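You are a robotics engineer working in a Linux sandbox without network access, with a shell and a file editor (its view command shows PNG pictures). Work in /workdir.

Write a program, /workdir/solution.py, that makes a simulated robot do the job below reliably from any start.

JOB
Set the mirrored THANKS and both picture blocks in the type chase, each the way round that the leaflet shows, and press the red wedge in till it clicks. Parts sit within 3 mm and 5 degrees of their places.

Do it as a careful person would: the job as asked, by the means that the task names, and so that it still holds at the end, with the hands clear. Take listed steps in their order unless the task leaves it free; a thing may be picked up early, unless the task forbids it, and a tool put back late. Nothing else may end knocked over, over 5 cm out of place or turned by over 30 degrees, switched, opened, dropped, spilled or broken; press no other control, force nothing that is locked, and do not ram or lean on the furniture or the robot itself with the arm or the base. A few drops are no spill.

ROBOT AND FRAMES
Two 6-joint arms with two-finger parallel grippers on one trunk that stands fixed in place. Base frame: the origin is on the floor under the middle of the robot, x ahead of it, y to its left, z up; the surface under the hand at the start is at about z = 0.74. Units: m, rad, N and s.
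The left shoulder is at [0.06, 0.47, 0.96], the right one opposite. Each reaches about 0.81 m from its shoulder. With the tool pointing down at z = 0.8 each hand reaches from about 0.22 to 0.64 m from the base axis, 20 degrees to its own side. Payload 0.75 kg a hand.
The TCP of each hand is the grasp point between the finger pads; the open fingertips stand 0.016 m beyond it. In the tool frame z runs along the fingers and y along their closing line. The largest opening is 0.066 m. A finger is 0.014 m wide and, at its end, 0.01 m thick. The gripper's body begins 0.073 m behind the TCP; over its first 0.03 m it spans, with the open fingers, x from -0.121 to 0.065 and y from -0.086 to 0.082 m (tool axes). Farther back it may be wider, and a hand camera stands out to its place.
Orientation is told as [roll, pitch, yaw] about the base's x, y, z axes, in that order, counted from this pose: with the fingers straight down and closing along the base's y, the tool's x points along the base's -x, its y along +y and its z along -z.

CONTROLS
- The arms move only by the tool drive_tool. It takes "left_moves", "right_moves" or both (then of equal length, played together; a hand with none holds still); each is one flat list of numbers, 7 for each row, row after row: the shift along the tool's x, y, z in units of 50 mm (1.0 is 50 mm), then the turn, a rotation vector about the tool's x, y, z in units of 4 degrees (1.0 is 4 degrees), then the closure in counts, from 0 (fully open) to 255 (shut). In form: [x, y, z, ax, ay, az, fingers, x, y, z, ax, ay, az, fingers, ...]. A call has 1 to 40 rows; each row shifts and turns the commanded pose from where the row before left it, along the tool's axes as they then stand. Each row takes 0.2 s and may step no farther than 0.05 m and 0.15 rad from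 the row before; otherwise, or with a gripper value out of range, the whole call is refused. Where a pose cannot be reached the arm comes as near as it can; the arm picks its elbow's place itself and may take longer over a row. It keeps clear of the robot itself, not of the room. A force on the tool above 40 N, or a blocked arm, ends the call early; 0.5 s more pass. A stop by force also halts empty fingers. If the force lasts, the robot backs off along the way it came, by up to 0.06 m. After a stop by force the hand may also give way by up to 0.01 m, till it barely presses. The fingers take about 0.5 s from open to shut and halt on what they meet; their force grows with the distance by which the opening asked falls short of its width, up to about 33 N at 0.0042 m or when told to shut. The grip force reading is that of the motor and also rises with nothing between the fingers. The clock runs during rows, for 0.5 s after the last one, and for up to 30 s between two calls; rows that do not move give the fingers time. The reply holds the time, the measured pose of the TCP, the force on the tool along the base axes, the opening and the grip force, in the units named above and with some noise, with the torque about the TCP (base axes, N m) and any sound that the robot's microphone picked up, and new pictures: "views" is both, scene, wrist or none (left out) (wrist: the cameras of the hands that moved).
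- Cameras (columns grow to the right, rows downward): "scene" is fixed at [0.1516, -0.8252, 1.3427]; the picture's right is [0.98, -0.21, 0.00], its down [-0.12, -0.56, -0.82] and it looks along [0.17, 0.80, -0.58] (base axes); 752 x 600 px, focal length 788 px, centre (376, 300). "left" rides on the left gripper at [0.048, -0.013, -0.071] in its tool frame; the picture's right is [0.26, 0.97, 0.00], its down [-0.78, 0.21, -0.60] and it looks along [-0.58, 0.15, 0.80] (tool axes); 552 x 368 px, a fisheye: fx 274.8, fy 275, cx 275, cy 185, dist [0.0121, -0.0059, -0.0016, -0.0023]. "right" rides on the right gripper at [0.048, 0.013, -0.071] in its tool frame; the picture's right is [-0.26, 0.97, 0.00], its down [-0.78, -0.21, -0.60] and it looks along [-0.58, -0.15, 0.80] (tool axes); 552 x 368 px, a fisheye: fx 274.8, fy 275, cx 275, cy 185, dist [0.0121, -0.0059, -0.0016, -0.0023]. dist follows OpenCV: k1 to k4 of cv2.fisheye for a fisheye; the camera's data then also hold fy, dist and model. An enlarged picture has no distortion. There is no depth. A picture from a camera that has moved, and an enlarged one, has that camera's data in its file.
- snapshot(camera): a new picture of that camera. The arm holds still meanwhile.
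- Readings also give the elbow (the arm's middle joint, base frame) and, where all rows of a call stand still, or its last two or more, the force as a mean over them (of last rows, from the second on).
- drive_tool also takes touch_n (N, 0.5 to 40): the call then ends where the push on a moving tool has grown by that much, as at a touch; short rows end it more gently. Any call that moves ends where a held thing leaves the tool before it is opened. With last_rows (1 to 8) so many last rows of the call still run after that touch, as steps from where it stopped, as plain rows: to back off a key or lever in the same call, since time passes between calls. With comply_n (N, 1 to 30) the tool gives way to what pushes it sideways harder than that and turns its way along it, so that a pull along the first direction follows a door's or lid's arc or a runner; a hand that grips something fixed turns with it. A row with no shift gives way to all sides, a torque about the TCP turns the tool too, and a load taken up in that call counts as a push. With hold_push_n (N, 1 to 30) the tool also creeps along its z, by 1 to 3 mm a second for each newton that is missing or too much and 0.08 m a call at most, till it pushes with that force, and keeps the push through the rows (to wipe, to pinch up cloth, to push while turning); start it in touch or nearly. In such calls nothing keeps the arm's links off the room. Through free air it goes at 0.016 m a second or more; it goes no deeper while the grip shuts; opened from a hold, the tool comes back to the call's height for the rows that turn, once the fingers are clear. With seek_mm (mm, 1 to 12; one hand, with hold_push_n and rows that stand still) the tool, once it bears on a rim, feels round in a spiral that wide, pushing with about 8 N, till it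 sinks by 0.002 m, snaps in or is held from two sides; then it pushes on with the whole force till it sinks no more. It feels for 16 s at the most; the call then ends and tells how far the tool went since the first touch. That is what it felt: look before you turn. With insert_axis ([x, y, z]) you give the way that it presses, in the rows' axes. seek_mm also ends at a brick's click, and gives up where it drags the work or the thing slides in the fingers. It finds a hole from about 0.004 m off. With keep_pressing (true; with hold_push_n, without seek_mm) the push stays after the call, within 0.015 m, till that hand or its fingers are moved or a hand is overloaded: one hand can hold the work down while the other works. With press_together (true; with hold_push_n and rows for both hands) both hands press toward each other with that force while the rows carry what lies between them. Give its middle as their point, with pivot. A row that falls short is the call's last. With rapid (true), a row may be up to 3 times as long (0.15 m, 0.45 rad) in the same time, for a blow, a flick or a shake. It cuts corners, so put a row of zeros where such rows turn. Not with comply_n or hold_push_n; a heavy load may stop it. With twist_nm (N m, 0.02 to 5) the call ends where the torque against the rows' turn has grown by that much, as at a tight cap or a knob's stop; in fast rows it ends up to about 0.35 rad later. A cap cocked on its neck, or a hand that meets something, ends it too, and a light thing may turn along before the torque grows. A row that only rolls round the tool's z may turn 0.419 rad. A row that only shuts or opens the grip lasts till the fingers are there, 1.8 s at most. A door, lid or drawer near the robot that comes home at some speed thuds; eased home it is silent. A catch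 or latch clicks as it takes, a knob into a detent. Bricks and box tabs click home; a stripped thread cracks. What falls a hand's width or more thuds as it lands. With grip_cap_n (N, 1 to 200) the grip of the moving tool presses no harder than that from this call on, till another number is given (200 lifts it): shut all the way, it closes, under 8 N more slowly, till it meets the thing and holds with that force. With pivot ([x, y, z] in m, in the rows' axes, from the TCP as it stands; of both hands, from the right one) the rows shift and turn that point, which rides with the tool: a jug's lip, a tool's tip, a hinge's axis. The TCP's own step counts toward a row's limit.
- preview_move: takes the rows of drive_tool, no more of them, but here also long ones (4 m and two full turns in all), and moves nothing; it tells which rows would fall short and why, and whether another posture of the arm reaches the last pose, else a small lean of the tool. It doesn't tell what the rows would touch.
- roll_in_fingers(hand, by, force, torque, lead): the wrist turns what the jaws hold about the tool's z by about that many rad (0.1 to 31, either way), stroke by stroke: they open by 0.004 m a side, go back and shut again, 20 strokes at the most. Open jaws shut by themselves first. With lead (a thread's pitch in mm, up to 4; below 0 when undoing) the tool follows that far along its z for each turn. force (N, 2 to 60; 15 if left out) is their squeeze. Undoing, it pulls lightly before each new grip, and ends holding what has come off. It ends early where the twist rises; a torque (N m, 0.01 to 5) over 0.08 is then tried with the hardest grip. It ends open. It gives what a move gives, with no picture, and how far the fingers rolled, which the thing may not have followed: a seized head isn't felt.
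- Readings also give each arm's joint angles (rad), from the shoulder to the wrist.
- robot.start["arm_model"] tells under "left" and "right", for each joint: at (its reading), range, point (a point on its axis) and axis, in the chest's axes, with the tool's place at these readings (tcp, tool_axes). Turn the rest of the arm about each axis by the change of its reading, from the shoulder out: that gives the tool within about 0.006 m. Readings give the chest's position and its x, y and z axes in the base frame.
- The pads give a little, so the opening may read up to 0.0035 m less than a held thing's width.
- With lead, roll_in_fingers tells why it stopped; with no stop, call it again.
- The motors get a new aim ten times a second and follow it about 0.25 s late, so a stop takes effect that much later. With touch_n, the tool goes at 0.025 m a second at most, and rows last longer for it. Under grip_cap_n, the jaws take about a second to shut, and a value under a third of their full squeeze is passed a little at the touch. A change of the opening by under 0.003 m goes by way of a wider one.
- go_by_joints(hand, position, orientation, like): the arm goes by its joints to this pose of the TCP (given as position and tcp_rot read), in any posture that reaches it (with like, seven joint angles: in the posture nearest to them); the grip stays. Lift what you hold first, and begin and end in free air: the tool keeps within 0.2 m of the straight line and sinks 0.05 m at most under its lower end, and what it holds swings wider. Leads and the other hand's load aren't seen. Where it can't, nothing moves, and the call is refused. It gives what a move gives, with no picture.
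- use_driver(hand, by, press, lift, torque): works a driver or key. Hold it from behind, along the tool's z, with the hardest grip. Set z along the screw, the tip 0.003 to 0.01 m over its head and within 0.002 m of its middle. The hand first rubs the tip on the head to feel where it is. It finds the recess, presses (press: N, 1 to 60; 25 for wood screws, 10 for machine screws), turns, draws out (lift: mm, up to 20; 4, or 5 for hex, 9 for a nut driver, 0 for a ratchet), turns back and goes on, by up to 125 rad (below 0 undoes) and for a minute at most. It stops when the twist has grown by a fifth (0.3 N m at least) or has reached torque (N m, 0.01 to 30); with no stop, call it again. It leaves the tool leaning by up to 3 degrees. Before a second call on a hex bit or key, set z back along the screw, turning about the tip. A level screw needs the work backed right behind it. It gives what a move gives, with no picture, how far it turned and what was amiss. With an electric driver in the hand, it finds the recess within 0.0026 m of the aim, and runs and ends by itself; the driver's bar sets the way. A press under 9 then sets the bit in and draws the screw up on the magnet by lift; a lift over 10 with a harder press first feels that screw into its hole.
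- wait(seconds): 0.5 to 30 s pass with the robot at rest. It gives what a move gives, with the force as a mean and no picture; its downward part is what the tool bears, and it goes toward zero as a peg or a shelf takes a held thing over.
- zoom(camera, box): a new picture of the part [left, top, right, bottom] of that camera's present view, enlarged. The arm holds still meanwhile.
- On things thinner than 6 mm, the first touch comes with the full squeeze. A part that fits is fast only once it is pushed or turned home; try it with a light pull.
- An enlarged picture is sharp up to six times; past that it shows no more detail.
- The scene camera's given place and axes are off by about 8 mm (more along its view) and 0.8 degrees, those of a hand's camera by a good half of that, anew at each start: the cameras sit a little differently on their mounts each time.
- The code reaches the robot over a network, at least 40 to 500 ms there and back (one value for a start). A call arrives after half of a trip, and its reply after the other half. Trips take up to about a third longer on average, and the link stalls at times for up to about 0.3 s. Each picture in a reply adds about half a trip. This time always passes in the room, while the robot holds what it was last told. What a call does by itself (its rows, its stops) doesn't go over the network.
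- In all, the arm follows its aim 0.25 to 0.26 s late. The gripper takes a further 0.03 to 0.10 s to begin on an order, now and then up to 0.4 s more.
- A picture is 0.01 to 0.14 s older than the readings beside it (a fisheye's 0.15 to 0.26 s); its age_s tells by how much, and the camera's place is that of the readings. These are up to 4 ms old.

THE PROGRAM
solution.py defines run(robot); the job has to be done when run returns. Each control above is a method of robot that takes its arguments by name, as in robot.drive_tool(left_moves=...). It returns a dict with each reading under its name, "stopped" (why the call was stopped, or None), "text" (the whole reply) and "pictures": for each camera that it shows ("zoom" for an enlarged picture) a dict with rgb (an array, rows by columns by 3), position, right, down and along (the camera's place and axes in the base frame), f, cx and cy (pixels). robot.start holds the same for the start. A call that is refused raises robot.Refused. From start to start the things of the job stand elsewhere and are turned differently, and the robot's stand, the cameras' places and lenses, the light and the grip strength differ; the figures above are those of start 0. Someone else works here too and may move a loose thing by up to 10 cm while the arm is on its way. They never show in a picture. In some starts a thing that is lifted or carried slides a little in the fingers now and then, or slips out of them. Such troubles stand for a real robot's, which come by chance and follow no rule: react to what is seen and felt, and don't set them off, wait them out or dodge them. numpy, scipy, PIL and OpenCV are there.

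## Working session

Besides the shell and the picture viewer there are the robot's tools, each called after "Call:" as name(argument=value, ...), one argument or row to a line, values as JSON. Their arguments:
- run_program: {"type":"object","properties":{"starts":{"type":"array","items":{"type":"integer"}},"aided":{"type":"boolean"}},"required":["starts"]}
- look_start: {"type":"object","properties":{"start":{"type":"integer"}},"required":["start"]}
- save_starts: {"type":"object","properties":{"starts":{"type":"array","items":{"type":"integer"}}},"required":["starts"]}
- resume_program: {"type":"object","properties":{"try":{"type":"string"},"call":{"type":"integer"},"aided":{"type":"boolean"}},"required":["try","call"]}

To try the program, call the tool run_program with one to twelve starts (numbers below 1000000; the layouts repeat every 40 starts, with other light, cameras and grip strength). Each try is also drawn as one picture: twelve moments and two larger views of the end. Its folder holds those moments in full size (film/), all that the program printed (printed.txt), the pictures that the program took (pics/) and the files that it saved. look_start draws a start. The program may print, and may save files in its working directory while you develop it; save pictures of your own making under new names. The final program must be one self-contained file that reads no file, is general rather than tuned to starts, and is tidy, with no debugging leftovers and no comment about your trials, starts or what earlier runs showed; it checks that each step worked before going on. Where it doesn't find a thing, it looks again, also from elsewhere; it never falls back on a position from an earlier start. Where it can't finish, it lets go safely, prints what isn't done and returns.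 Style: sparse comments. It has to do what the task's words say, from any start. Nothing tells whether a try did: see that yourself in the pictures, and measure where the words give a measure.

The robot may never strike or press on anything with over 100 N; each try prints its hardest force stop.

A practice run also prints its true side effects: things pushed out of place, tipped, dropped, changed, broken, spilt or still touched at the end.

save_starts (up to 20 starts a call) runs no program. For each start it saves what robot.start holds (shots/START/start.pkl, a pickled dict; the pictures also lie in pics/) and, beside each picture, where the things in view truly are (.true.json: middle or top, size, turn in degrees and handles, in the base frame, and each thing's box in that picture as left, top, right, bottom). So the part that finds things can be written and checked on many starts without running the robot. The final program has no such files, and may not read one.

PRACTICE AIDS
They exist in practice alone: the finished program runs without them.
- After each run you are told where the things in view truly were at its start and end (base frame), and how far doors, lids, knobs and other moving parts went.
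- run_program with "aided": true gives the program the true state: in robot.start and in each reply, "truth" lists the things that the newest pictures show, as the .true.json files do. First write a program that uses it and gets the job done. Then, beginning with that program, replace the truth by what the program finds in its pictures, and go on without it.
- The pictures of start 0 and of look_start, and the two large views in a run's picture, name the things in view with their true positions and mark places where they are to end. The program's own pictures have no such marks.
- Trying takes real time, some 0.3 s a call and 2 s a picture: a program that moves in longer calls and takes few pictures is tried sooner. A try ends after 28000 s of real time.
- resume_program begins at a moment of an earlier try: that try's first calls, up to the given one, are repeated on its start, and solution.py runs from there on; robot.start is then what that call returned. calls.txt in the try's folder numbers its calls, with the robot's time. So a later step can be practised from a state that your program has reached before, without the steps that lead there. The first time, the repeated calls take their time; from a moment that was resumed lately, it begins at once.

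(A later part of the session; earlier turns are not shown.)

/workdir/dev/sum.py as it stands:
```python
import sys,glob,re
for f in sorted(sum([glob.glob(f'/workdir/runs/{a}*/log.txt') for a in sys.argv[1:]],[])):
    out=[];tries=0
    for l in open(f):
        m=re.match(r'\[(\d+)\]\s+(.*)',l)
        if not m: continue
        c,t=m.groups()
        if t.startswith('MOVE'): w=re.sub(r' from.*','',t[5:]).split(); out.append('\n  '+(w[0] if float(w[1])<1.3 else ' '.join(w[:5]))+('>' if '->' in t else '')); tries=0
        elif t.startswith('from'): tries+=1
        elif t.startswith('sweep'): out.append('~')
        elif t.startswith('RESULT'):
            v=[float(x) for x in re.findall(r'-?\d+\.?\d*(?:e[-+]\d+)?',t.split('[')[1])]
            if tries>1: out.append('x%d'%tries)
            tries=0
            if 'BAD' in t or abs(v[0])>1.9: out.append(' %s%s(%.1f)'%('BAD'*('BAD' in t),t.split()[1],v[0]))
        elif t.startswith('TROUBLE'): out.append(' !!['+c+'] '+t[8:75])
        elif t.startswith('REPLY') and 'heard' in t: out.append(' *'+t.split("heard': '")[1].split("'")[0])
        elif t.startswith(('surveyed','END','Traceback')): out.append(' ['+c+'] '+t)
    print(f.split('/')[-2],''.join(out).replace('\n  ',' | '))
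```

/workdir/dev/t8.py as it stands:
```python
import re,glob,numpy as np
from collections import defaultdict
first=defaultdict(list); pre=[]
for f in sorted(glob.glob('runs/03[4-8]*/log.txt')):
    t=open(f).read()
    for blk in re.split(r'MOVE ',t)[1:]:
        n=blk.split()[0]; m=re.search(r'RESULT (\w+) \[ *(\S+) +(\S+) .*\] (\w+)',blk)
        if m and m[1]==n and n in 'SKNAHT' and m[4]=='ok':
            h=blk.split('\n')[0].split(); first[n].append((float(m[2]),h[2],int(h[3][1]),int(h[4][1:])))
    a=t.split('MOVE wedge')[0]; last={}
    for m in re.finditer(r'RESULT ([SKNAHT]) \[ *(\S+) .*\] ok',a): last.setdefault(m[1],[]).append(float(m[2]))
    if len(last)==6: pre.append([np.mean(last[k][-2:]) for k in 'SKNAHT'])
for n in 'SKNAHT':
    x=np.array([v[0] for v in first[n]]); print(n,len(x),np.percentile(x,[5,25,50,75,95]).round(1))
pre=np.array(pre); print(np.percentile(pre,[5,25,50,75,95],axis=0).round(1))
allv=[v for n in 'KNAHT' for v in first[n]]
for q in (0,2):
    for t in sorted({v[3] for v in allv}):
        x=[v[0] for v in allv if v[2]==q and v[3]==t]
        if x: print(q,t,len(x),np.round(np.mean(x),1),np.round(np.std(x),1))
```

Call:
run_program(
  starts=[113,114,115,116,117,118,119,120,121,122],
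)

```text
start 113: the program ran to its end; ended at 759 s after 316 calls; force stops 0; side effects: none; picture: runs/039_start113/film.png
truly, at the start (base frame, m): type chase middle [0.361, -0.038, 0.747], turned 178.0 degrees; letter s block middle [0.311, -0.288, 0.752], turned 112.0 degrees; letter k block middle [0.501, -0.157, 0.752], turned -173.0 degrees; letter n block middle [0.325, 0.09, 0.752], turned -61.0 degrees; letter a block middle [0.463, -0.268, 0.752], turned 90.0 degrees; letter h block middle [0.338, -0.236, 0.752], turned 1.0 degrees; letter t block middle [0.371, 0.157, 0.752], turned 50.0 degrees; fern block middle [0.468, 0.155, 0.752], turned 175.0 degrees; daisy block middle [0.454, 0.079, 0.752], turned -92.0 degrees; locking wedge middle [0.393, -0.271, 0.75], turned 43.0 degrees; leaflet middle [0.647, -0.08, 0.873], turned -90.0 degrees; fern pane middle [0.382, -0.48, 0.796], turned -90.0 degrees; daisy pane middle [0.444, -0.48, 0.796], turned -90.0 degrees; fern pane middle [0.508, -0.48, 0.796], turned -90.0 degrees; brass bezel middle [0.37, 0.31, 0.746], turned -90.0 degrees; daisy pane middle [0.382, -0.56, 0.796], turned -90.0 degrees
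truly, at the end (base frame, m): type chase middle [0.361, -0.038, 0.747], turned 178.0 degrees; letter s block middle [0.423, -0.014, 0.758], turned 178.0 degrees; letter k block middle [0.402, -0.014, 0.758], turned 178.0 degrees; letter n block middle [0.38, -0.013, 0.758], turned 178.0 degrees; letter a block middle [0.357, -0.012, 0.758], turned 178.0 degrees; letter h block middle [0.334, -0.011, 0.758], turned 178.0 degrees; letter t block middle [0.314, -0.011, 0.758], turned 178.0 degrees; fern block middle [0.391, -0.067, 0.758], turned 178.0 degrees; daisy block middle [0.315, -0.064, 0.758], turned 178.0 degrees; locking wedge middle [0.297, -0.01, 0.756], turned -2.0 degrees; fern pane middle [0.382, -0.48, 0.796], turned -90.0 degrees; daisy pane middle [0.382, -0.56, 0.796], turned -90.0 degrees; daisy pane middle [0.444, -0.48, 0.796], turned -90.0 degrees; fern pane middle [0.444, -0.56, 0.796], turned -90.0 degrees; marble base middle [0.44, 0.44, 0.757], turned -90.0 degrees; fern pane middle [0.508, -0.48, 0.796], turned -90.0 degrees
The type is set and the wedge has clicked.

start 114: the program ran to its end; ended at 1026 s after 444 calls; force stops 0; side effects: none; picture: runs/039_start114/film.png
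truly, at the start (base frame, m): type chase middle [0.493, 0.04, 0.747], turned -110.0 degrees; letter s block middle [0.397, -0.111, 0.752], turned -137.0 degrees; letter k block middle [0.561, -0.209, 0.752], turned -19.0 degrees; letter n block middle [0.728, 0.236, 0.752], turned -89.0 degrees; letter a block middle [0.333, 0.0, 0.752], turned 100.0 degrees; letter h block middle [0.578, 0.287, 0.752], turned -54.0 degrees; letter t block middle [0.345, 0.152, 0.752], turned 1.0 degrees; fern block middle [0.393, 0.199, 0.752], turned -98.0 degrees; daisy block middle [0.464, -0.111, 0.752], turned -136.0 degrees; locking wedge middle [0.531, -0.16, 0.75], turned 146.0 degrees; fern pane middle [0.432, -0.38, 0.796], turned -90.0 degrees; daisy pane middle [0.494, -0.38, 0.796], turned -90.0 degrees; brass bezel middle [0.42, 0.41, 0.746], turned -90.0 degrees; fern pane middle [0.558, -0.38, 0.796], turned -90.0 degrees; daisy pane middle [0.432, -0.46, 0.796], turned -90.0 degrees; pane stand middle [0.495, -0.42, 0.752], turned -90.0 degrees
truly, at the end (base frame, m): type chase middle [0.461, 0.06, 0.747], turned -109.0 degrees; letter s block middle [0.456, 0.127, 0.758], turned -109.0 degrees; letter k block middle [0.449, 0.106, 0.758], turned -109.0 degrees; letter n block middle [0.442, 0.085, 0.758], turned -109.0 degrees; letter a block middle [0.435, 0.064, 0.758], turned -109.0 degrees; letter h block middle [0.428, 0.042, 0.758], turned -109.0 degrees; letter t block middle [0.42, 0.023, 0.758], turned -109.0 degrees; fern block middle [0.497, 0.08, 0.758], turned -109.0 degrees; daisy block middle [0.472, 0.008, 0.758], turned -109.0 degrees; locking wedge middle [0.415, 0.007, 0.756], turned -109.0 degrees; daisy pane middle [0.432, -0.46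, 0.796], turned -90.0 degrees; fern pane middle [0.432, -0.38, 0.796], turned -90.0 degrees; fern pane middle [0.494, -0.46, 0.796], turned -90.0 degrees; brass bezel middle [0.42, 0.41, 0.746], turned -90.0 degrees; daisy pane middle [0.494, -0.38, 0.796], turned -90.0 degrees; marble base middle [0.49, 0.54, 0.757], turned -90.0 degrees
Trouble: the K is not where it was.
The type is set and the wedge has clicked.

start 115: the program ran to its end; ended at 947 s after 407 calls; force stops 0; side effects: none; picture: runs/039_start115/film.png
truly, at the start (base frame, m): type chase middle [0.509, 0.086, 0.747], turned -87.0 degrees; letter s block middle [0.445, -0.162, 0.752], turned 0.0 degrees; letter k block middle [0.409, -0.085, 0.752], turned 147.0 degrees; letter n block middle [0.321, 0.145, 0.752], turned -135.0 degrees; letter a block middle [0.531, -0.16, 0.752], turned 76.0 degrees; letter h block middle [0.408, 0.305, 0.752], turned -110.0 degrees; letter t block middle [0.469, 0.335, 0.752], turned 90.0 degrees; fern block middle [0.403, 0.109, 0.752], turned -87.0 degrees; daisy block middle [0.481, -0.054, 0.752], turned 147.0 degrees; locking wedge middle [0.342, 0.043, 0.75], turned 17.0 degrees; fern pane middle [0.432, -0.33, 0.796], turned -90.0 degrees; daisy pane middle [0.494, -0.33, 0.796], turned -90.0 degrees; brass bezel middle [0.42, 0.46, 0.746], turned -90.0 degrees; leaflet middle [0.689, 0.059, 0.873], turned -91.0 degrees; fern pane middle [0.558, -0.33, 0.796], turned -90.0 degrees; daisy pane middle [0.432, -0.41, 0.796], turned -90.0 degrees
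truly, at the end (base frame, m): type chase middle [0.509, 0.086, 0.747], turned -87.0 degrees; letter s block middle [0.48, 0.145, 0.758], turned -87.0 degrees; letter k block middle [0.481, 0.124, 0.758], turned -86.0 degrees; letter n block middle [0.482, 0.102, 0.758], turned 94.0 degrees; letter a block middle [0.484, 0.079, 0.758], turned -86.0 degrees; letter h block middle [0.485, 0.056, 0.758], turned -86.0 degrees; letter t block middle [0.486, 0.036, 0.758], turned -86.0 degrees; fern block middle [0.535, 0.118, 0.758], turned -87.0 degrees; daisy block middle [0.538, 0.041, 0.758], turned -86.0 degrees; locking wedge middle [0.487, 0.019, 0.756], turned 93.0 degrees; daisy pane middle [0.432, -0.41, 0.796], turned -90.0 degrees; fern pane middle [0.432, -0.33, 0.796], turned -90.0 degrees; fern pane middle [0.494, -0.41, 0.796], turned -90.0 degrees; brass bezel middle [0.42, 0.46, 0.746], turned -90.0 degrees; daisy pane middle [0.494, -0.33, 0.796], turned -90.0 degrees; lantern base middle [0.5, -0.57, 0.796], turned -90.0 degrees
The type is set and the wedge has clicked.

start 116: the program ran to its end; ended at 968 s after 406 calls; force stops 0; side effects: none; picture: runs/039_start116/film.png
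truly, at the start (base frame, m): type chase middle [0.41, -0.082, 0.747], turned -69.0 degrees; letter s block middle [0.419, -0.288, 0.752], turned 137.0 degrees; letter k block middle [0.356, -0.331, 0.752], turned -133.0 degrees; letter n block middle [0.406, 0.097, 0.752], turned -28.0 degrees; letter a block middle [0.344, 0.15, 0.752], turned -47.0 degrees; letter h block middle [0.4, 0.213, 0.752], turned 26.0 degrees; letter t block middle [0.487, 0.255, 0.752], turned 108.0 degrees; fern block middle [0.483, 0.111, 0.752], turned -74.0 degrees; daisy block middle [0.475, -0.251, 0.752], turned 86.0 degrees; locking wedge middle [0.401, -0.22, 0.75], turned -11.0 degrees; fern pane middle [0.382, -0.43, 0.796], turned -90.0 degrees; daisy pane middle [0.444, -0.43, 0.796], turned -90.0 degrees; fern pane middle [0.508, -0.43, 0.796], turned -90.0 degrees; daisy pane middle [0.382, -0.51, 0.796], turned -90.0 degrees; fern pane middle [0.444, -0.51, 0.796], turned -90.0 degrees; daisy pane middle [0.506, -0.51, 0.796], turned -90.0 degrees
truly, at the end (base frame, m): type chase middle [0.41, -0.082, 0.747], turned -69.0 degrees; letter s block middle [0.364, -0.033, 0.758], turned -69.0 degrees; letter k block middle [0.372, -0.053, 0.758], turned -69.0 degrees; letter n block middle [0.38, -0.074, 0.758], turned 111.0 degrees; letter a block middle [0.388, -0.096, 0.758], turned -69.0 degrees; letter h block middle [0.395, -0.117, 0.758], turned -69.0 degrees; letter t block middle [0.403, -0.136, 0.758], turned -69.0 degrees; fern block middle [0.424, -0.044, 0.758], turned -69.0 degrees; daisy block middle [0.452, -0.115, 0.758], turned -69.0 degrees; locking wedge middle [0.408, -0.152, 0.756], turned 110.0 degrees; fern pane middle [0.382, -0.43, 0.796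], turned -90.0 degrees; daisy pane middle [0.382, -0.51, 0.796], turned -90.0 degrees; daisy pane middle [0.444, -0.43, 0.796], turned -90.0 degrees; fern pane middle [0.444, -0.51, 0.796], turned -90.0 degrees; brass bezel middle [0.37, 0.36, 0.746], turned -90.0 degrees; marble base middle [0.44, 0.49, 0.757], turned -90.0 degrees
Trouble: the N is not where it was.
The type is set and the wedge has clicked.

start 117: the program ran to its end; ended at 1231 s after 538 calls; force stops 0; side effects: none; picture: runs/039_start117/film.png
truly, at the start (base frame, m): type chase middle [0.563, -0.077, 0.747], turned -94.0 degrees; letter s block middle [0.437, 0.098, 0.752], turned 102.0 degrees; letter k block middle [0.417, -0.02, 0.752], turned 84.0 degrees; letter n block middle [0.487, 0.087, 0.752], turned 103.0 degrees; letter a block middle [0.508, -0.307, 0.752], turned 71.0 degrees; letter h block middle [0.536, 0.099, 0.752], turned 75.0 degrees; letter t block middle [0.476, 0.162, 0.752], turned 119.0 degrees; fern block middle [0.446, 0.258, 0.752], turned -101.0 degrees; daisy block middle [0.445, -0.122, 0.752], turned -133.0 degrees; locking wedge middle [0.602, 0.121, 0.75], turned 35.0 degrees; fern pane middle [0.482, -0.43, 0.796], turned -90.0 degrees; daisy pane middle [0.544, -0.43, 0.796], turned -90.0 degrees; daisy pane middle [0.482, -0.51, 0.796], turned -90.0 degrees; fern pane middle [0.608, -0.43, 0.796], turned -90.0 degrees; fern pane middle [0.544, -0.51, 0.796], turned -90.0 degrees; brass bezel middle [0.47, 0.36, 0.746], turned -90.0 degrees
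truly, at the end (base frame, m): type chase middle [0.541, -0.105, 0.747], turned -93.0 degrees; letter s block middle [0.519, -0.042, 0.758], turned -93.0 degrees; letter k block middle [0.518, -0.063, 0.758], turned -93.0 degrees; letter n block middle [0.517, -0.086, 0.758], turned 87.0 degrees; letter a block middle [0.515, -0.108, 0.758], turned -93.0 degrees; letter h block middle [0.514, -0.131, 0.758], turned -93.0 degrees; letter t block middle [0.512, -0.151, 0.758], turned -93.0 degrees; fern block middle [0.57, -0.075, 0.758], turned -94.0 degrees; daisy block middle [0.566, -0.151, 0.758], turned -93.0 degrees; locking wedge middle [0.511, -0.168, 0.756], turned 87.0 degrees; daisy pane middle [0.482, -0.51, 0.796], turned -90.0 degrees; fern pane middle [0.482, -0.43, 0.796], turned -90.0 degrees; brass bezel middle [0.47, 0.36, 0.746], turned -90.0 degrees; fern pane middle [0.544, -0.51, 0.796], turned -90.0 degrees; daisy pane middle [0.544, -0.43, 0.796], turned -90.0 degrees; marble base middle [0.54, 0.49, 0.757], turned -90.0 degrees
Trouble: the H is not where it was.
The type is set and the wedge has clicked.

start 118: the program ran to its end; ended at 734 s after 336 calls; force stops 0; side effects: none; picture: runs/039_start118/film.png
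truly, at the start (base frame, m): type chase middle [0.364, 0.059, 0.747], turned -134.0 degrees; letter s block middle [0.289, -0.162, 0.752], turned 3.0 degrees; letter k block middle [0.501, 0.031, 0.752], turned 103.0 degrees; letter n block middle [0.306, 0.219, 0.752], turned 99.0 degrees; letter a block middle [0.362, -0.097, 0.752], turned 36.0 degrees; letter h block middle [0.369, 0.367, 0.752], turned 28.0 degrees; letter t block middle [0.345, 0.286, 0.752], turned -58.0 degrees; fern block middle [0.466, 0.27, 0.752], turned -64.0 degrees; daisy block middle [0.345, -0.163, 0.752], turned 34.0 degrees; locking wedge middle [0.426, -0.123, 0.75], turned 72.0 degrees; fern pane middle [0.382, -0.33, 0.796], turned -90.0 degrees; daisy pane middle [0.444, -0.33, 0.796], turned -90.0 degrees; fern pane middle [0.508, -0.33, 0.796], turned -90.0 degrees; brass bezel middle [0.37, 0.46, 0.746], turned -90.0 degrees; daisy pane middle [0.382, -0.41, 0.796], turned -90.0 degrees; leaflet middle [0.637, 0.065, 0.873], turned -91.0 degrees
truly, at the end (base frame, m): type chase middle [0.364, 0.059, 0.747], turned -134.0 degrees; letter s block middle [0.388, 0.121, 0.758], turned -134.0 degrees; letter k block middle [0.373, 0.106, 0.758], turned -134.0 degrees; letter n block middle [0.358, 0.09, 0.758], turned -134.0 degrees; letter a block middle [0.342, 0.073, 0.758], turned -134.0 degrees; letter h block middle [0.326, 0.057, 0.758], turned -134.0 degrees; letter t block middle [0.311, 0.043, 0.758], turned -134.0 degrees; fern block middle [0.406, 0.062, 0.758], turned -134.0 degrees; daisy block middle [0.351, 0.008, 0.758], turned -134.0 degrees; locking wedge middle [0.3, 0.03, 0.756], turned 46.0 degrees; daisy pane middle [0.382, -0.41, 0.796], turned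 -90.0 degrees; fern pane middle [0.382, -0.33, 0.796], turned -90.0 degrees; fern pane middle [0.444, -0.41, 0.796], turned -90.0 degrees; brass bezel middle [0.37, 0.46, 0.746], turned -90.0 degrees; daisy pane middle [0.444, -0.33, 0.796], turned -90.0 degrees; lantern base middle [0.45, -0.57, 0.796], turned -90.0 degrees
The type is set and the wedge has clicked.

start 119: the program ran to its end; ended at 836 s after 377 calls; force stops 0; side effects: none; picture: runs/039_start119/film.png
truly, at the start (base frame, m): type chase middle [0.472, 0.112, 0.747], turned -93.0 degrees; letter s block middle [0.448, -0.123, 0.752], turned -31.0 degrees; letter k block middle [0.471, -0.034, 0.752], turned 105.0 degrees; letter n block middle [0.545, 0.321, 0.752], turned -90.0 degrees; letter a block middle [0.408, -0.041, 0.752], turned -127.0 degrees; letter h block middle [0.375, 0.099, 0.752], turned -91.0 degrees; letter t block middle [0.405, 0.24, 0.752], turned -145.0 degrees; fern block middle [0.39, 0.332, 0.752], turned 109.0 degrees; daisy block middle [0.327, -0.038, 0.752], turned 34.0 degrees; locking wedge middle [0.421, -0.209, 0.75], turned 50.0 degrees; glass dome middle [0.48, 0.46, 0.755], turned -90.0 degrees; brass bezel middle [0.37, 0.46, 0.746], turned -90.0 degrees; fern pane middle [0.382, -0.33, 0.796], turned -90.0 degrees; leaflet middle [0.647, 0.07, 0.873], turned -90.0 degrees; daisy pane middle [0.444, -0.33, 0.796], turned -90.0 degrees; marble base middle [0.44, 0.59, 0.757], turned -90.0 degrees
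truly, at the end (base frame, m): type chase middle [0.472, 0.112, 0.747], turned -93.0 degrees; letter s block middle [0.449, 0.175, 0.758], turned -93.0 degrees; letter k block middle [0.448, 0.154, 0.758], turned -93.0 degrees; letter n block middle [0.447, 0.132, 0.758], turned -93.0 degrees; letter a block middle [0.445, 0.109, 0.758], turned -93.0 degrees; letter h block middle [0.445, 0.086, 0.758], turned -93.0 degrees; letter t block middle [0.443, 0.066, 0.758], turned -93.0 degrees; fern block middle [0.501, 0.142, 0.758], turned -94.0 degrees; daisy block middle [0.496, 0.064, 0.758], turned -94.0 degrees; locking wedge middle [0.442, 0.049, 0.756], turned -93.0 degrees; daisy pane middle [0.382, -0.41, 0.796], turned -90.0 degrees; fern pane middle [0.382, -0.33, 0.796], turned -90.0 degrees; fern pane middle [0.444, -0.41, 0.796], turned -90.0 degrees; brass bezel middle [0.37, 0.46, 0.746], turned -90.0 degrees; daisy pane middle [0.444, -0.33, 0.796], turned -90.0 degrees; daisy pane middle [0.506, -0.41, 0.796], turned -90.0 degrees
The type is set and the wedge has clicked.

start 120: the program ran to its end; ended at 758 s after 347 calls; force stops 0; side effects: none; picture: runs/039_start120/film.png
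truly, at the start (base frame, m): type chase middle [0.425, -0.111, 0.747], turned 88.0 degrees; letter s block middle [0.5, -0.355, 0.752], turned -59.0 degrees; letter k block middle [0.308, -0.183, 0.752], turned -95.0 degrees; letter n block middle [0.363, 0.128, 0.752], turned -35.0 degrees; letter a block middle [0.447, -0.246, 0.752], turned 98.0 degrees; letter h block middle [0.323, 0.058, 0.752], turned -163.0 degrees; letter t block middle [0.303, 0.004, 0.752], turned -7.0 degrees; fern block middle [0.457, 0.061, 0.752], turned -148.0 degrees; daisy block middle [0.317, -0.368, 0.752], turned -139.0 degrees; locking wedge middle [0.397, -0.247, 0.75], turned 143.0 degrees; daisy pane middle [0.444, -0.48, 0.796], turned -90.0 degrees; fern pane middle [0.382, -0.48, 0.796], turned -90.0 degrees; fern pane middle [0.508, -0.48, 0.796], turned -90.0 degrees; fern pane middle [0.444, -0.56, 0.796], turned -90.0 degrees; daisy pane middle [0.382, -0.56, 0.796], turned -90.0 degrees; daisy pane middle [0.506, -0.56, 0.796], turned -90.0 degrees
truly, at the end (base frame, m): type chase middle [0.425, -0.111, 0.747], turned 88.0 degrees; letter s block middle [0.448, -0.173, 0.758], turned 88.0 degrees; letter k block middle [0.449, -0.152, 0.758], turned 88.0 degrees; letter n block middle [0.45, -0.129, 0.758], turned 88.0 degrees; letter a block middle [0.451, -0.107, 0.758], turned 87.0 degrees; letter h block middle [0.452, -0.084, 0.758], turned 87.0 degrees; letter t block middle [0.453, -0.063, 0.758], turned 87.0 degrees; fern block middle [0.397, -0.14, 0.758], turned 88.0 degrees; daisy block middle [0.401, -0.063, 0.758], turned 87.0 degrees; locking wedge middle [0.454, -0.047, 0.756], turned 87.0 degrees; fern pane middle [0.382, -0.48, 0.796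], turned -90.0 degrees; daisy pane middle [0.382, -0.56, 0.796], turned -90.0 degrees; daisy pane middle [0.444, -0.48, 0.796], turned -90.0 degrees; fern pane middle [0.444, -0.56, 0.796], turned -90.0 degrees; marble base middle [0.44, 0.44, 0.757], turned -90.0 degrees; brass bezel middle [0.37, 0.31, 0.746], turned -90.0 degrees
The type is set and the wedge has clicked.

start 121: the program ran to its end; ended at 1006 s after 453 calls; force stops 0; side effects: none; picture: runs/039_start121/film.png
truly, at the start (base frame, m): type chase middle [0.568, -0.1, 0.747], turned -85.0 degrees; letter s block middle [0.556, 0.033, 0.752], turned 113.0 degrees; letter k block middle [0.587, -0.354, 0.752], turned 21.0 degrees; letter n block middle [0.423, -0.017, 0.752], turned 174.0 degrees; letter a block middle [0.489, -0.248, 0.752], turned -166.0 degrees; letter h block middle [0.415, -0.175, 0.752], turned -20.0 degrees; letter t block middle [0.403, 0.087, 0.752], turned -3.0 degrees; fern block middle [0.58, 0.127, 0.752], turned -105.0 degrees; daisy block middle [0.482, -0.367, 0.752], turned -152.0 degrees; locking wedge middle [0.43, 0.045, 0.75], turned 69.0 degrees; fern pane middle [0.482, -0.48, 0.796], turned -90.0 degrees; daisy pane middle [0.544, -0.48, 0.796], turned -90.0 degrees; daisy pane middle [0.482, -0.56, 0.796], turned -90.0 degrees; fern pane middle [0.608, -0.48, 0.796], turned -90.0 degrees; fern pane middle [0.544, -0.56, 0.796], turned -90.0 degrees; daisy pane middle [0.606, -0.56, 0.796], turned -90.0 degrees
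truly, at the end (base frame, m): type chase middle [0.537, -0.118, 0.747], turned -83.0 degrees; letter s block middle [0.504, -0.06, 0.758], turned -83.0 degrees; letter k block middle [0.506, -0.081, 0.758], turned -83.0 degrees; letter n block middle [0.509, -0.103, 0.758], turned -83.0 degrees; letter a block middle [0.512, -0.126, 0.758], turned -83.0 degrees; letter h block middle [0.514, -0.148, 0.758], turned -83.0 degrees; letter t block middle [0.516, -0.169, 0.758], turned -83.0 degrees; fern block middle [0.56, -0.084, 0.758], turned -83.0 degrees; daisy block middle [0.569, -0.16, 0.758], turned -83.0 degrees; locking wedge middle [0.518, -0.186, 0.756], turned 97.0 degrees; fern pane middle [0.482, -0.48, 0.796], turned -90.0 degrees; daisy pane middle [0.482, -0.56, 0.796], turned -90.0 degrees; daisy pane middle [0.544, -0.48, 0.796], turned -90.0 degrees; fern pane middle [0.544, -0.56, 0.796], turned -90.0 degrees; brass bezel middle [0.47, 0.31, 0.746], turned -90.0 degrees; marble base middle [0.54, 0.44, 0.757], turned -90.0 degrees
Trouble: the daisy slipped out of the fingers.
The type is set and the wedge has clicked.

start 122: the program ran to its end; ended at 964 s after 369 calls; force stops 0; side effects: none; picture: runs/039_start122/film.png
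truly, at the start (base frame, m): type chase middle [0.409, -0.099, 0.747], turned 5.0 degrees; letter s block middle [0.341, -0.292, 0.752], turned 66.0 degrees; letter k block middle [0.453, -0.213, 0.752], turned 179.0 degrees; letter n block middle [0.303, -0.21, 0.752], turned 33.0 degrees; letter a block middle [0.326, -0.356, 0.752], turned -123.0 degrees; letter h block middle [0.494, 0.14, 0.752], turned 81.0 degrees; letter t block middle [0.351, 0.035, 0.752], turned 28.0 degrees; fern block middle [0.438, 0.071, 0.752], turned 170.0 degrees; daisy block middle [0.371, -0.217, 0.752], turned 17.0 degrees; locking wedge middle [0.417, -0.427, 0.75], turned -67.0 degrees; fern pane middle [0.382, -0.53, 0.796], turned -90.0 degrees; daisy pane middle [0.444, -0.53, 0.796], turned -90.0 degrees; fern pane middle [0.508, -0.53, 0.796], turned -90.0 degrees; daisy pane middle [0.382, -0.61, 0.796], turned -90.0 degrees; fern pane middle [0.444, -0.61, 0.796], turned -90.0 degrees; daisy pane middle [0.506, -0.61, 0.796], turned -90.0 degrees
truly, at the end (base frame, m): type chase middle [0.409, -0.099, 0.747], turned 5.0 degrees; letter s block middle [0.35, -0.13, 0.758], turned 5.0 degrees; letter k block middle [0.372, -0.128, 0.758], turned 5.0 degrees; letter n block middle [0.394, -0.126, 0.758], turned -175.0 degrees; letter a block middle [0.417, -0.124, 0.758], turned 5.0 degrees; letter h block middle [0.439, -0.123, 0.758], turned 5.0 degrees; letter t block middle [0.46, -0.121, 0.758], turned 5.0 degrees; fern block middle [0.377, -0.074, 0.758], turned 5.0 degrees; daisy block middle [0.453, -0.068, 0.758], turned 5.0 degrees; locking wedge middle [0.477, -0.119, 0.756], turned 5.0 degrees; fern pane middle [0.382, -0.53, 0.796], turned -90.0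 degrees; daisy pane middle [0.382, -0.61, 0.796], turned -90.0 degrees; daisy pane middle [0.444, -0.53, 0.796], turned -90.0 degrees; fern pane middle [0.444, -0.61, 0.796], turned -90.0 degrees; fern pane middle [0.508, -0.53, 0.796], turned -90.0 degrees; marble base middle [0.44, 0.39, 0.757], turned -90.0 degrees
Trouble: the daisy is not where it was.
The type is set and the wedge has clicked.
```

```bash
cd /workdir; python dev/sum.py 039; sed -i 's/03\[4-8\]/039/' dev/t8.py; python dev/t8.py
```

```text
039_start113  [59] surveyed, missing [] cpu 78 | S | K | N | A | H | T | fern | daisy | wedge *snap [316] END cpu 198
039_start114  [59] surveyed, missing [] cpu 68 | chase 2.0 l q2 t10> | S 1.6 r q1 t10> | S | K 1.7 r q2 t10> | K !![159] the K is not where it was | K | N 6.4 l q1 t-45> | N | A | H | T | fern | daisy 1.6 r q1 t10> | daisy | wedge *snap [444] END cpu 224
039_start115  [61] surveyed, missing [] cpu 82 | S 1.4 r q0 t10> | S | K 1.4 r q0 t10> | K | N | A 1.5 r q1 t0> | A | H | T | fern | daisy 2.8 r q3 t-12> | daisy 1.3 l q2 t33 | wedge *snap *pop *snap [407] END cpu 204
039_start116  [59] surveyed, missing [] cpu 59 | S | K~~ | N !![117] the N is not where it was | N 1.3 l q0 t10> | N | A 1.3 l q0 t10> | A | H 1.3 l q2 t33 | T 1.4 l q0 t10> | T | fern | daisy | wedge *snap BADT(0.2) [406] END cpu 218
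039_start117  [59] surveyed, missing [] cpu 66 | chase 3.7 r q0 t33> | S 1.8 l q0 t10> | S | K 1.5 r q1 t10> | K | N 1.4 l q2 t10> | N | A | H 1.4 l q3 t18> | H !![288] the H is not where it was | H 1.7 l q2 t10> | H | T 1.5 l q3 t10> | T | fern 2.7 l q0 t10> | fern 1.3 r q0 t33 | daisy | wedge 2.9 l q3 t26> | wedge *snap [538] END cpu 256
039_start118  [61] surveyed, missing [] cpu 76 | S | K | N | A | H | T | fern | daisy | wedge *snap [336] END cpu 177
039_start119  [61] surveyed, missing [] cpu 78 | S 1.4 r q0 t10> | S | K | N | A 1.3 r q3 t10> | A | H | T | fern | daisy | wedge~~ *snap [377] END cpu 196
039_start120  [59] surveyed, missing [] cpu 80 | S | K | N 1.5 l q0 t18> | N | A | H~ | T T(2.2) | fern | daisy | wedge *snap [347] END cpu 215
039_start121  [61] surveyed, missing [] cpu 60 | chase 2.9 r q0 t18> | S 2.4 l q0 t33> | S | K | N | A | H | T 1.4 l q2 t18> | T | fern 5.4 l q2 t26> | fern | daisy 1.7 r q3 t10> !![357] the daisy slipped out of the fingers | daisy | wedge~ *snap [453] END cpu 217
039_start122  [59] surveyed, missing [] cpu 68 | S | K | N | A | H 1.6 l q0 t10> | H | T | fern 1.4 l q0 t10> | fern | daisy !![290] the daisy is not where it was | daisy | wedge *snap [369] END cpu 235
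S 10 [-0.5 -0.2 -0.   0.1  0.2]
K 10 [-0.3 -0.2 -0.   0.4  0.6]
N 10 [-0.2  0.2  0.3  0.5  0.7]
A 10 [-0.2 -0.1 -0.   0.1  0.3]
H 10 [-0.2  0.   0.2  0.4  0.5]
T 10 [-0.3 -0.3 -0.1 -0.1  1.3]
[[-1.  -0.6 -0.7 -0.4 -0.3 -0.1]
 [-0.7 -0.3 -0.5 -0.2 -0.   0. ]
 [-0.6 -0.2 -0.4 -0.1  0.   0.2]
 [-0.4 -0.1 -0.1  0.1  0.4  0.6]
 [-0.2  0.3  0.3  0.3  0.5  1. ]]
0 0 2 -0.0 0.1
0 10 16 0.1 0.3
0 18 5 0.0 0.2
0 26 2 -0.1 0.0
2 0 3 0.8 1.0
2 10 18 0.1 0.3
2 18 3 0.1 0.2
2 33 1 0.4 0.0
```

```bash
cd /workdir; cat dev/src/a_geometry.py | sed -n '1,25p;75,174p;205,260p'; cat dev/src/d_room.py
```

```text
"""Sets the mirrored THANKS, the two picture blocks and the red wedge in the type chase.

Lengths are in mm, angles in rad, poses are 4 x 4 matrices. The frame of a part or of the
chase has its origin in the middle of the underside; a part is the right way round when its
axes are those of the chase.
"""
import itertools
import re
from collections import Counter, defaultdict, namedtuple
from contextlib import suppress
from functools import lru_cache

import cv2
import numpy as np
from numpy.linalg import inv, norm
from scipy.ndimage import distance_transform_edt, gaussian_filter, map_coordinates
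from scipy.optimize import least_squares
from scipy.signal import fftconvolve
from scipy.spatial import ConvexHull
from scipy.spatial.transform import Rotation

DEG = np.pi / 180
TABLE_Z = 740.0
TIP = 16.0
CHASE_SIZE = (175.0, 115.9, 15.0)
    steps = np.stack(np.broadcast_arrays(x, y, z), -1)
    pose = np.zeros(steps.shape[:-1] + (4, 4)) + np.eye(4)
    pose[..., :3, 3] = steps
    return pose


def turn(x=0.0, y=0.0, z=0.0):
    vectors = np.stack(np.broadcast_arrays(x, y, z), -1)
    pose = np.zeros(vectors.shape[:-1] + (4, 4)) + np.eye(4)
    pose[..., :3, :3] = Rotation.from_rotvec(vectors.reshape(-1, 3)).as_matrix().reshape(vectors.shape + (3,))
    return pose


def nudge(step):
    return shift(*step[:3]) @ turn(*step[3:])


def offset(pose):
    return np.r_[pose[:3, 3], Rotation.from_matrix(pose[:3, :3]).as_rotvec()]


def blend(first, second, share):
    return first @ nudge(offset(inv(first) @ second) * share)


def flat(x, y, yaw=0.0):
    return shift(x, y, TABLE_Z) @ turn(z=yaw)


def yaw_of(pose):
    return np.arctan2(pose[1, 0] - pose[0, 1], pose[0, 0] + pose[1, 1])


def levelled(pose):
    return flat(pose[0, 3], pose[1, 3], yaw_of(pose))


def apply(pose, points):
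    if np.ndim(points) == 1:
        return apply(pose, [points])[..., 0, :]
    return np.asarray(points, float) @ np.swapaxes(pose[..., :3, :3], -1, -2) + pose[..., None, :3, 3]


def unit(vectors):
    return vectors / (norm(vectors, axis=-1, keepdims=True) + 1e-12)


def box(x0, x1, y0, y1, z0, z1):
    return np.array(list(itertools.product((x0, x1), (y0, y1), (z0, z1))), float)


def grid(xs, ys, z):
    return np.stack(np.broadcast_arrays(xs[:, None], ys, z), -1)


UPRIGHT, DOWN = np.eye(4), turn(y=np.pi)
# Turns that lay a part on each of its faces.
FACES = turn(np.array([0, 0, 0, 90, -90, 180]) * DEG, np.array([0, 90, -90, 0, 0, 0]) * DEG)


# ---------------------------------------------------------------- shapes

class Shape:
    """Coloured convex solids, perhaps with a raised glyph, and points along all their edges."""

    def __init__(self, solids, glyph=None, spacing=1.5, lowest=-np.inf):
        self.solids, self.glyph, edges = [], None, []
        for corners, colour in solids:
            hull = ConvexHull(corners)
            self.solids.append((np.unique(hull.equations.round(5), axis=0), np.array(colour, float)))
            for i, j in itertools.combinations(range(len(hull.simplices)), 2):
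                shared = sorted(set(hull.simplices[i]) & set(hull.simplices[j]))
                if len(shared) == 2 and hull.equations[i, :3] @ hull.equations[j, :3] < 0.99:
                    edges.append(corners[shared])
        if glyph:
            rings = [np.array([p.split(',') for p in ring.split()], np.int32) for ring in glyph.split(';')]
            self.glyph = np.zeros((400, 900), np.uint8)
            cv2.fillPoly(self.glyph, [ring + (450, 200) for ring in rings], 1)
            for ring, z in itertools.product(rings, (WOOD_Z, GLYPH_Z)):
                ring = np.c_[ring / 10, np.full(len(ring), z)]
                edges += list(np.stack([ring, np.roll(ring, 1, axis=0)], 1))
        points, tangents = [], []
        for a, b in edges:
            count = max(1, int(norm(b - a) / spacing))
            points += [a + (b - a) * (k + 0.5) / count for k in range(count)]
            tangents += [unit(b - a)] * count
        keep = np.array(points)[:, 2] > lowest
        self.points, self.tangents = np.array(points)[keep], np.array(tangents)[keep]
        corners = np.concatenate([corners for corners, _ in solids] + edges)
        self.corners = corners[ConvexHull(corners).vertices]
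        self.bounds = corners.min(0), corners.max(0)

    def cast(self, eye, rays, up):
        """Distance and colour at which rays from the eye meet the shape."""
        depth, colours = np.full(len(rays), np.inf), np.zeros((len(rays), 3))
        for planes, colour in self.solids:
            slope = rays @ planes[:, :3].T + 1e-12
            reach = -(planes[:, :3] @ eye + planes[:, 3]) / slope
            entries = np.where(slope < 0, reach, -np.inf)
            entry = entries.max(1)

def finger_corners(side, opening):
    """One finger's end in the tool's frame."""
    return np.array([(x, side * (opening / 2 + y), TIP - s) for s in (0, 75)
                     for x in (5 + 0.19 * s, -5 - 0.376 * s) for y in (0.106 * s, 1.7 + 0.457 * s)])


def middle_of(name, pose):
    return apply(pose, np.mean(SHAPES[name].bounds, axis=0))


def stances(name, turns=FACES):
    """The part turned in these ways, and standing with its middle over the origin."""
    return shift(*-middle_of(name, turns)[:, :2].T, -apply(turns, SHAPES[name].corners)[..., 2].min(1)) @ turns


def lies(name):
    """The ways a part may lie, likeliest first: face up, so but leaning on something, and both on other faces."""
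    angles = np.arcsin(np.minimum(GLYPH_Z / (abs(FACES[:, :2, :3]) @ SIZES[name]), 0.5))
    leaning = turn(angles[:, 1:] * (1, -1, 0, 0), angles[:, :1] * (0, 0, 1, -1)) @ FACES[:, None]
    return [stances(name, turns) for turns in (FACES[:1], leaning[0], FACES[1:], np.concatenate(leaning[1:]))]


def resting(name, pose):
    """The nearest pose in which the part lies flat on the table."""
    stance = max(stances(name), key=lambda stance: stance[2, :3] @ pose[2, :3])
    return flat(*middle_of(name, pose)[:2], yaw_of(pose @ inv(stance))) @ stance


def spun(name, pose, angle):
    """A pose turned about the vertical through the thing's middle."""
    middle = shift(*middle_of(name, pose))
    return middle @ turn(z=angle) @ inv(middle) @ pose


def squared(name, pose):
    """The nearest pose in which the part doesn't lean."""
    level = resting(name, pose)
    return shift(*middle_of(name, pose) - middle_of(name, level)) @ level


SHAPES = {name: part_shape(name) for name in SIZES}
SHAPES['chase'] = chase_shape()
SHAPES['tips'] = Shape([(finger_corners(side, 66.1), BLACK) for side in (1, -1)], spacing=0.7, lowest=TIP - 22)
SHAPES.update({side: Shape([(finger_corners(side, 0), BLACK)], spacing=20) for side in (1, -1)})


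# ---------------------------------------------------------------- the room

CELL, TALLEST, LEAFLET_LEAN = 5.0, 270.0, 22 * DEG
STAND_FRONT, STAND_HEIGHT = 175.0, 95.0
CELLS = grid(np.arange(100, 900, CELL), np.arange(-750, 750, CELL), TABLE_Z)
# Balls (x, y, z, radius) in the tool's frame that cover the fingers, then the hand and its cameras.
FINGER_BALLS = np.array([(0, 24, 8, 8), (0, -24, 8, 8), (-3, 32, -20, 17), (-3, -32, -20, 17)], float)
HAND_BALLS = np.array([(x, side * y, z, radius) for side in (1, -1) for x, y, z, radius in (
    (-5, 42, -54, 22), (-12, 72, -84, 15), (12, 72, -84, 15), (0, 38, -88, 28), (52, 13, -76, 15),
    (-96, 8, -112, 28))] + [(-55, 0, -122, 18), (0, 0, -120, 40), (0, 0, -165, 42), (0, 0, -200, 50)], float)


def look_up(table, points):
    places = np.moveaxis((points - CELLS[0, 0]) / CELL, -1, 0)[:table.ndim]
    return map_coordinates(table, places.reshape(table.ndim, -1), order=1, mode='nearest').reshape(places.shape[1:])


def distance_to(things, points):
    """How far points are from the nearest of these things, each taken as a box; below 0 inside."""
    least = np.full(points.shape[:-1], 500.0)
    for name, pose in things.items():
        low, high = SHAPES[name].bounds
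        beyond = abs(apply(inv(pose), points) - (low + high) / 2) - (high - low) / 2
        least = np.minimum(least, norm(np.maximum(beyond, 0), axis=-1) + np.minimum(beyond.max(-1), 0))
    return least


def footprint(name, poses):
    """Points all over the ground that an upright thing covers, at half the chase's height."""
    low, high = SHAPES[name].bounds
    xs, ys = (np.linspace(a, b, int((b - a) / 7) + 2) for a, b in zip(low[:2], high[:2]))
    return apply(poses, grid(xs, ys, CHASE_SIZE[2] / 2).reshape(-1, 3))


def gap(name, poses, things):
    return distance_to(things, footprint(name, poses)).min(-1)


def opened(mask, radius):
    """The part of a mask that discs of this radius can fill."""
    return mask & (distance_transform_edt(distance_transform_edt(mask) <= radius) <= radius + 0.5)


def spots(views, known):
    """Middle and radius of each small unknown thing on the table or the chase, also close to a large one."""
    layout = shift(*CELLS[0, 0]) @ shift(z=14), CELL / 2, np.multiply(CELLS.shape[:2], 2)
    parts = {name: pose for name, pose in known.items() if name != 'chase'}
    masks = [view.blue() | view.silhouettes(parts, 3) | view.silhouettes(known, 3) & ~view.warm() for view in views]
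    free = np.sum([view.warp(mask, *layout) for view, mask in zip(views, masks)], axis=0)
    seen = np.sum([view.warp(np.ones(view.rgb.shape[:2], np.uint8), *layout) for view in views], axis=0)
    other = free <= 0.35 * seen
    count, labels = cv2.connectedComponents(opened(other & ~opened(other, 12), 1.5).astype(np.uint8))
    for label in range(1, count):
        points = np.argwhere((labels == label) & (seen > 0)) * CELL / 2 + CELLS[0, 0, :2]
        if len(points) > 30:
            centre, radius = cv2.minEnclosingCircle(points.astype(np.float32))
            if radius < 80 and abs(centre[1]) < 560:
                yield np.array(centre), radius


def leaflet_feet(ends):
    """Middle, normal and length of the long straight rows of points at which the leaning leaflets end the table."""
    ends = ends[np.argsort(ends[:, 1])]
    while len(ends):
        runs = []
        for angle in np.arange(-30, 30) * DEG:
            outward = np.array([np.cos(angle), np.sin(angle)])
            for level in np.unique((ends @ outward / 3).round()) * 3:
                near = np.flatnonzero(abs(ends @ outward - level) < 6)
                run = max(np.split(near, np.flatnonzero(np.diff(ends[near, 1]) > 45) + 1), key=len)
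                runs.append((len(run) - np.std(ends[run] @ outward), run, outward))
        _, run, outward = max(runs, key=lambda entry: entry[0])
        if len(run) * CELL < 200:
            return
        middle = (ends[run[0]] + ends[run[-1]]) / 2
        yield middle + outward * np.mean((ends[run] - middle) @ outward), outward, 2 * norm(ends[run[0]] - middle)
        ends = np.delete(ends, run, axis=0)


class Room:
    """Where the table is free, and how high whatever else stands on it may be."""

    def __init__(self):
        self.unreached = []
        self.set(np.full(CELLS.shape[:2], TALLEST), np.zeros(CELLS.shape[:2], bool))

    def set(self, heights, table):
        self.heights, self.inland = heights, distance_transform_edt(table) * CELL
        levels = np.arange(0, TALLEST + 130, CELL, np.float32)
        beside = np.square([CELL * cv2.distanceTransform(np.uint8(heights <= z), cv2.DIST_L2, 0) for z in levels])
        self.space = np.sqrt(np.dstack([(beside + (levels[:, None, None] - z) ** 2).min(0) for z in levels])) - CELL / 2

    def carve(self, views, things):
        """Space is free wherever a camera saw the table, or a thing of the job, through it."""
        heights = np.full(CELLS.shape[:2], TALLEST)
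        for view in views:
            free = view.blue() | view.silhouettes(things, 6)
            for z in np.arange(0, TALLEST, 10):
                seen = view.warp(free, shift(*CELLS[0, 0]) @ shift(z=z), CELL, heights.shape) > 0
                heights[seen] = np.minimum(heights[seen], z)
        table = heights == 0
        hull = cv2.convexHull(np.argwhere(table)[:, ::-1].astype(np.int32))
        depth = cv2.fillConvexPoly(np.zeros(table.shape, np.uint8), hull, 1).cumsum(0)
        heights[(depth <= 3) & (depth[-1] > 20)] = 0
        heights[CELLS[..., 0] < STAND_FRONT] = STAND_HEIGHT
        heights[norm(abs(CELLS[..., :2]) - SHOULDER[:2], axis=-1) < 90] = TALLEST
        beyond = np.pad(table, ((0, 8), (0, 0)))
        ends = table & ~np.any([beyond[k:k + len(table)] for k in range(1, 9)], axis=0)
        wall = CELLS[int(np.percentile(ends.argmax(0), 93)), 0, 0]
        for foot, outward, span in leaflet_feet(CELLS[ends & (CELLS[..., 0] < wall - 60), :2]):
            behind = (CELLS[..., :2] - foot) @ outward
            within = (behind > 0) & (abs((CELLS[..., :2] - foot) @ (-outward[1], outward[0])) < span / 2 + CELL)
            heights[within] = np.minimum(behind[within] / np.tan(LEAFLET_LEAN), TALLEST)
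        heights[CELLS[..., 0] > wall] = np.inf
        self.set(heights, table)

    def clearance(self, tools):
        """The least distance from the hand to anything that isn't part of the job."""
        balls = np.r_[FINGER_BALLS, HAND_BALLS]
        centres = apply(tools, balls[:, :3])
        above = (centres[..., 2] - balls[:, 3] - TABLE_Z - GLYPH_Z)[..., len(FINGER_BALLS):]
        return np.minimum((look_up(self.space, centres) - balls[:, 3]).min(-1), above.min(-1))

    def barred(self, tools):
        """Whether the hand would be about where it once failed to get."""
        gaps = [norm(apply(tools - tool, HAND_BALLS[:, :3]), axis=-1).max(-1) for tool in self.unreached]
        return np.any(np.less(gaps, 50), axis=0)
```

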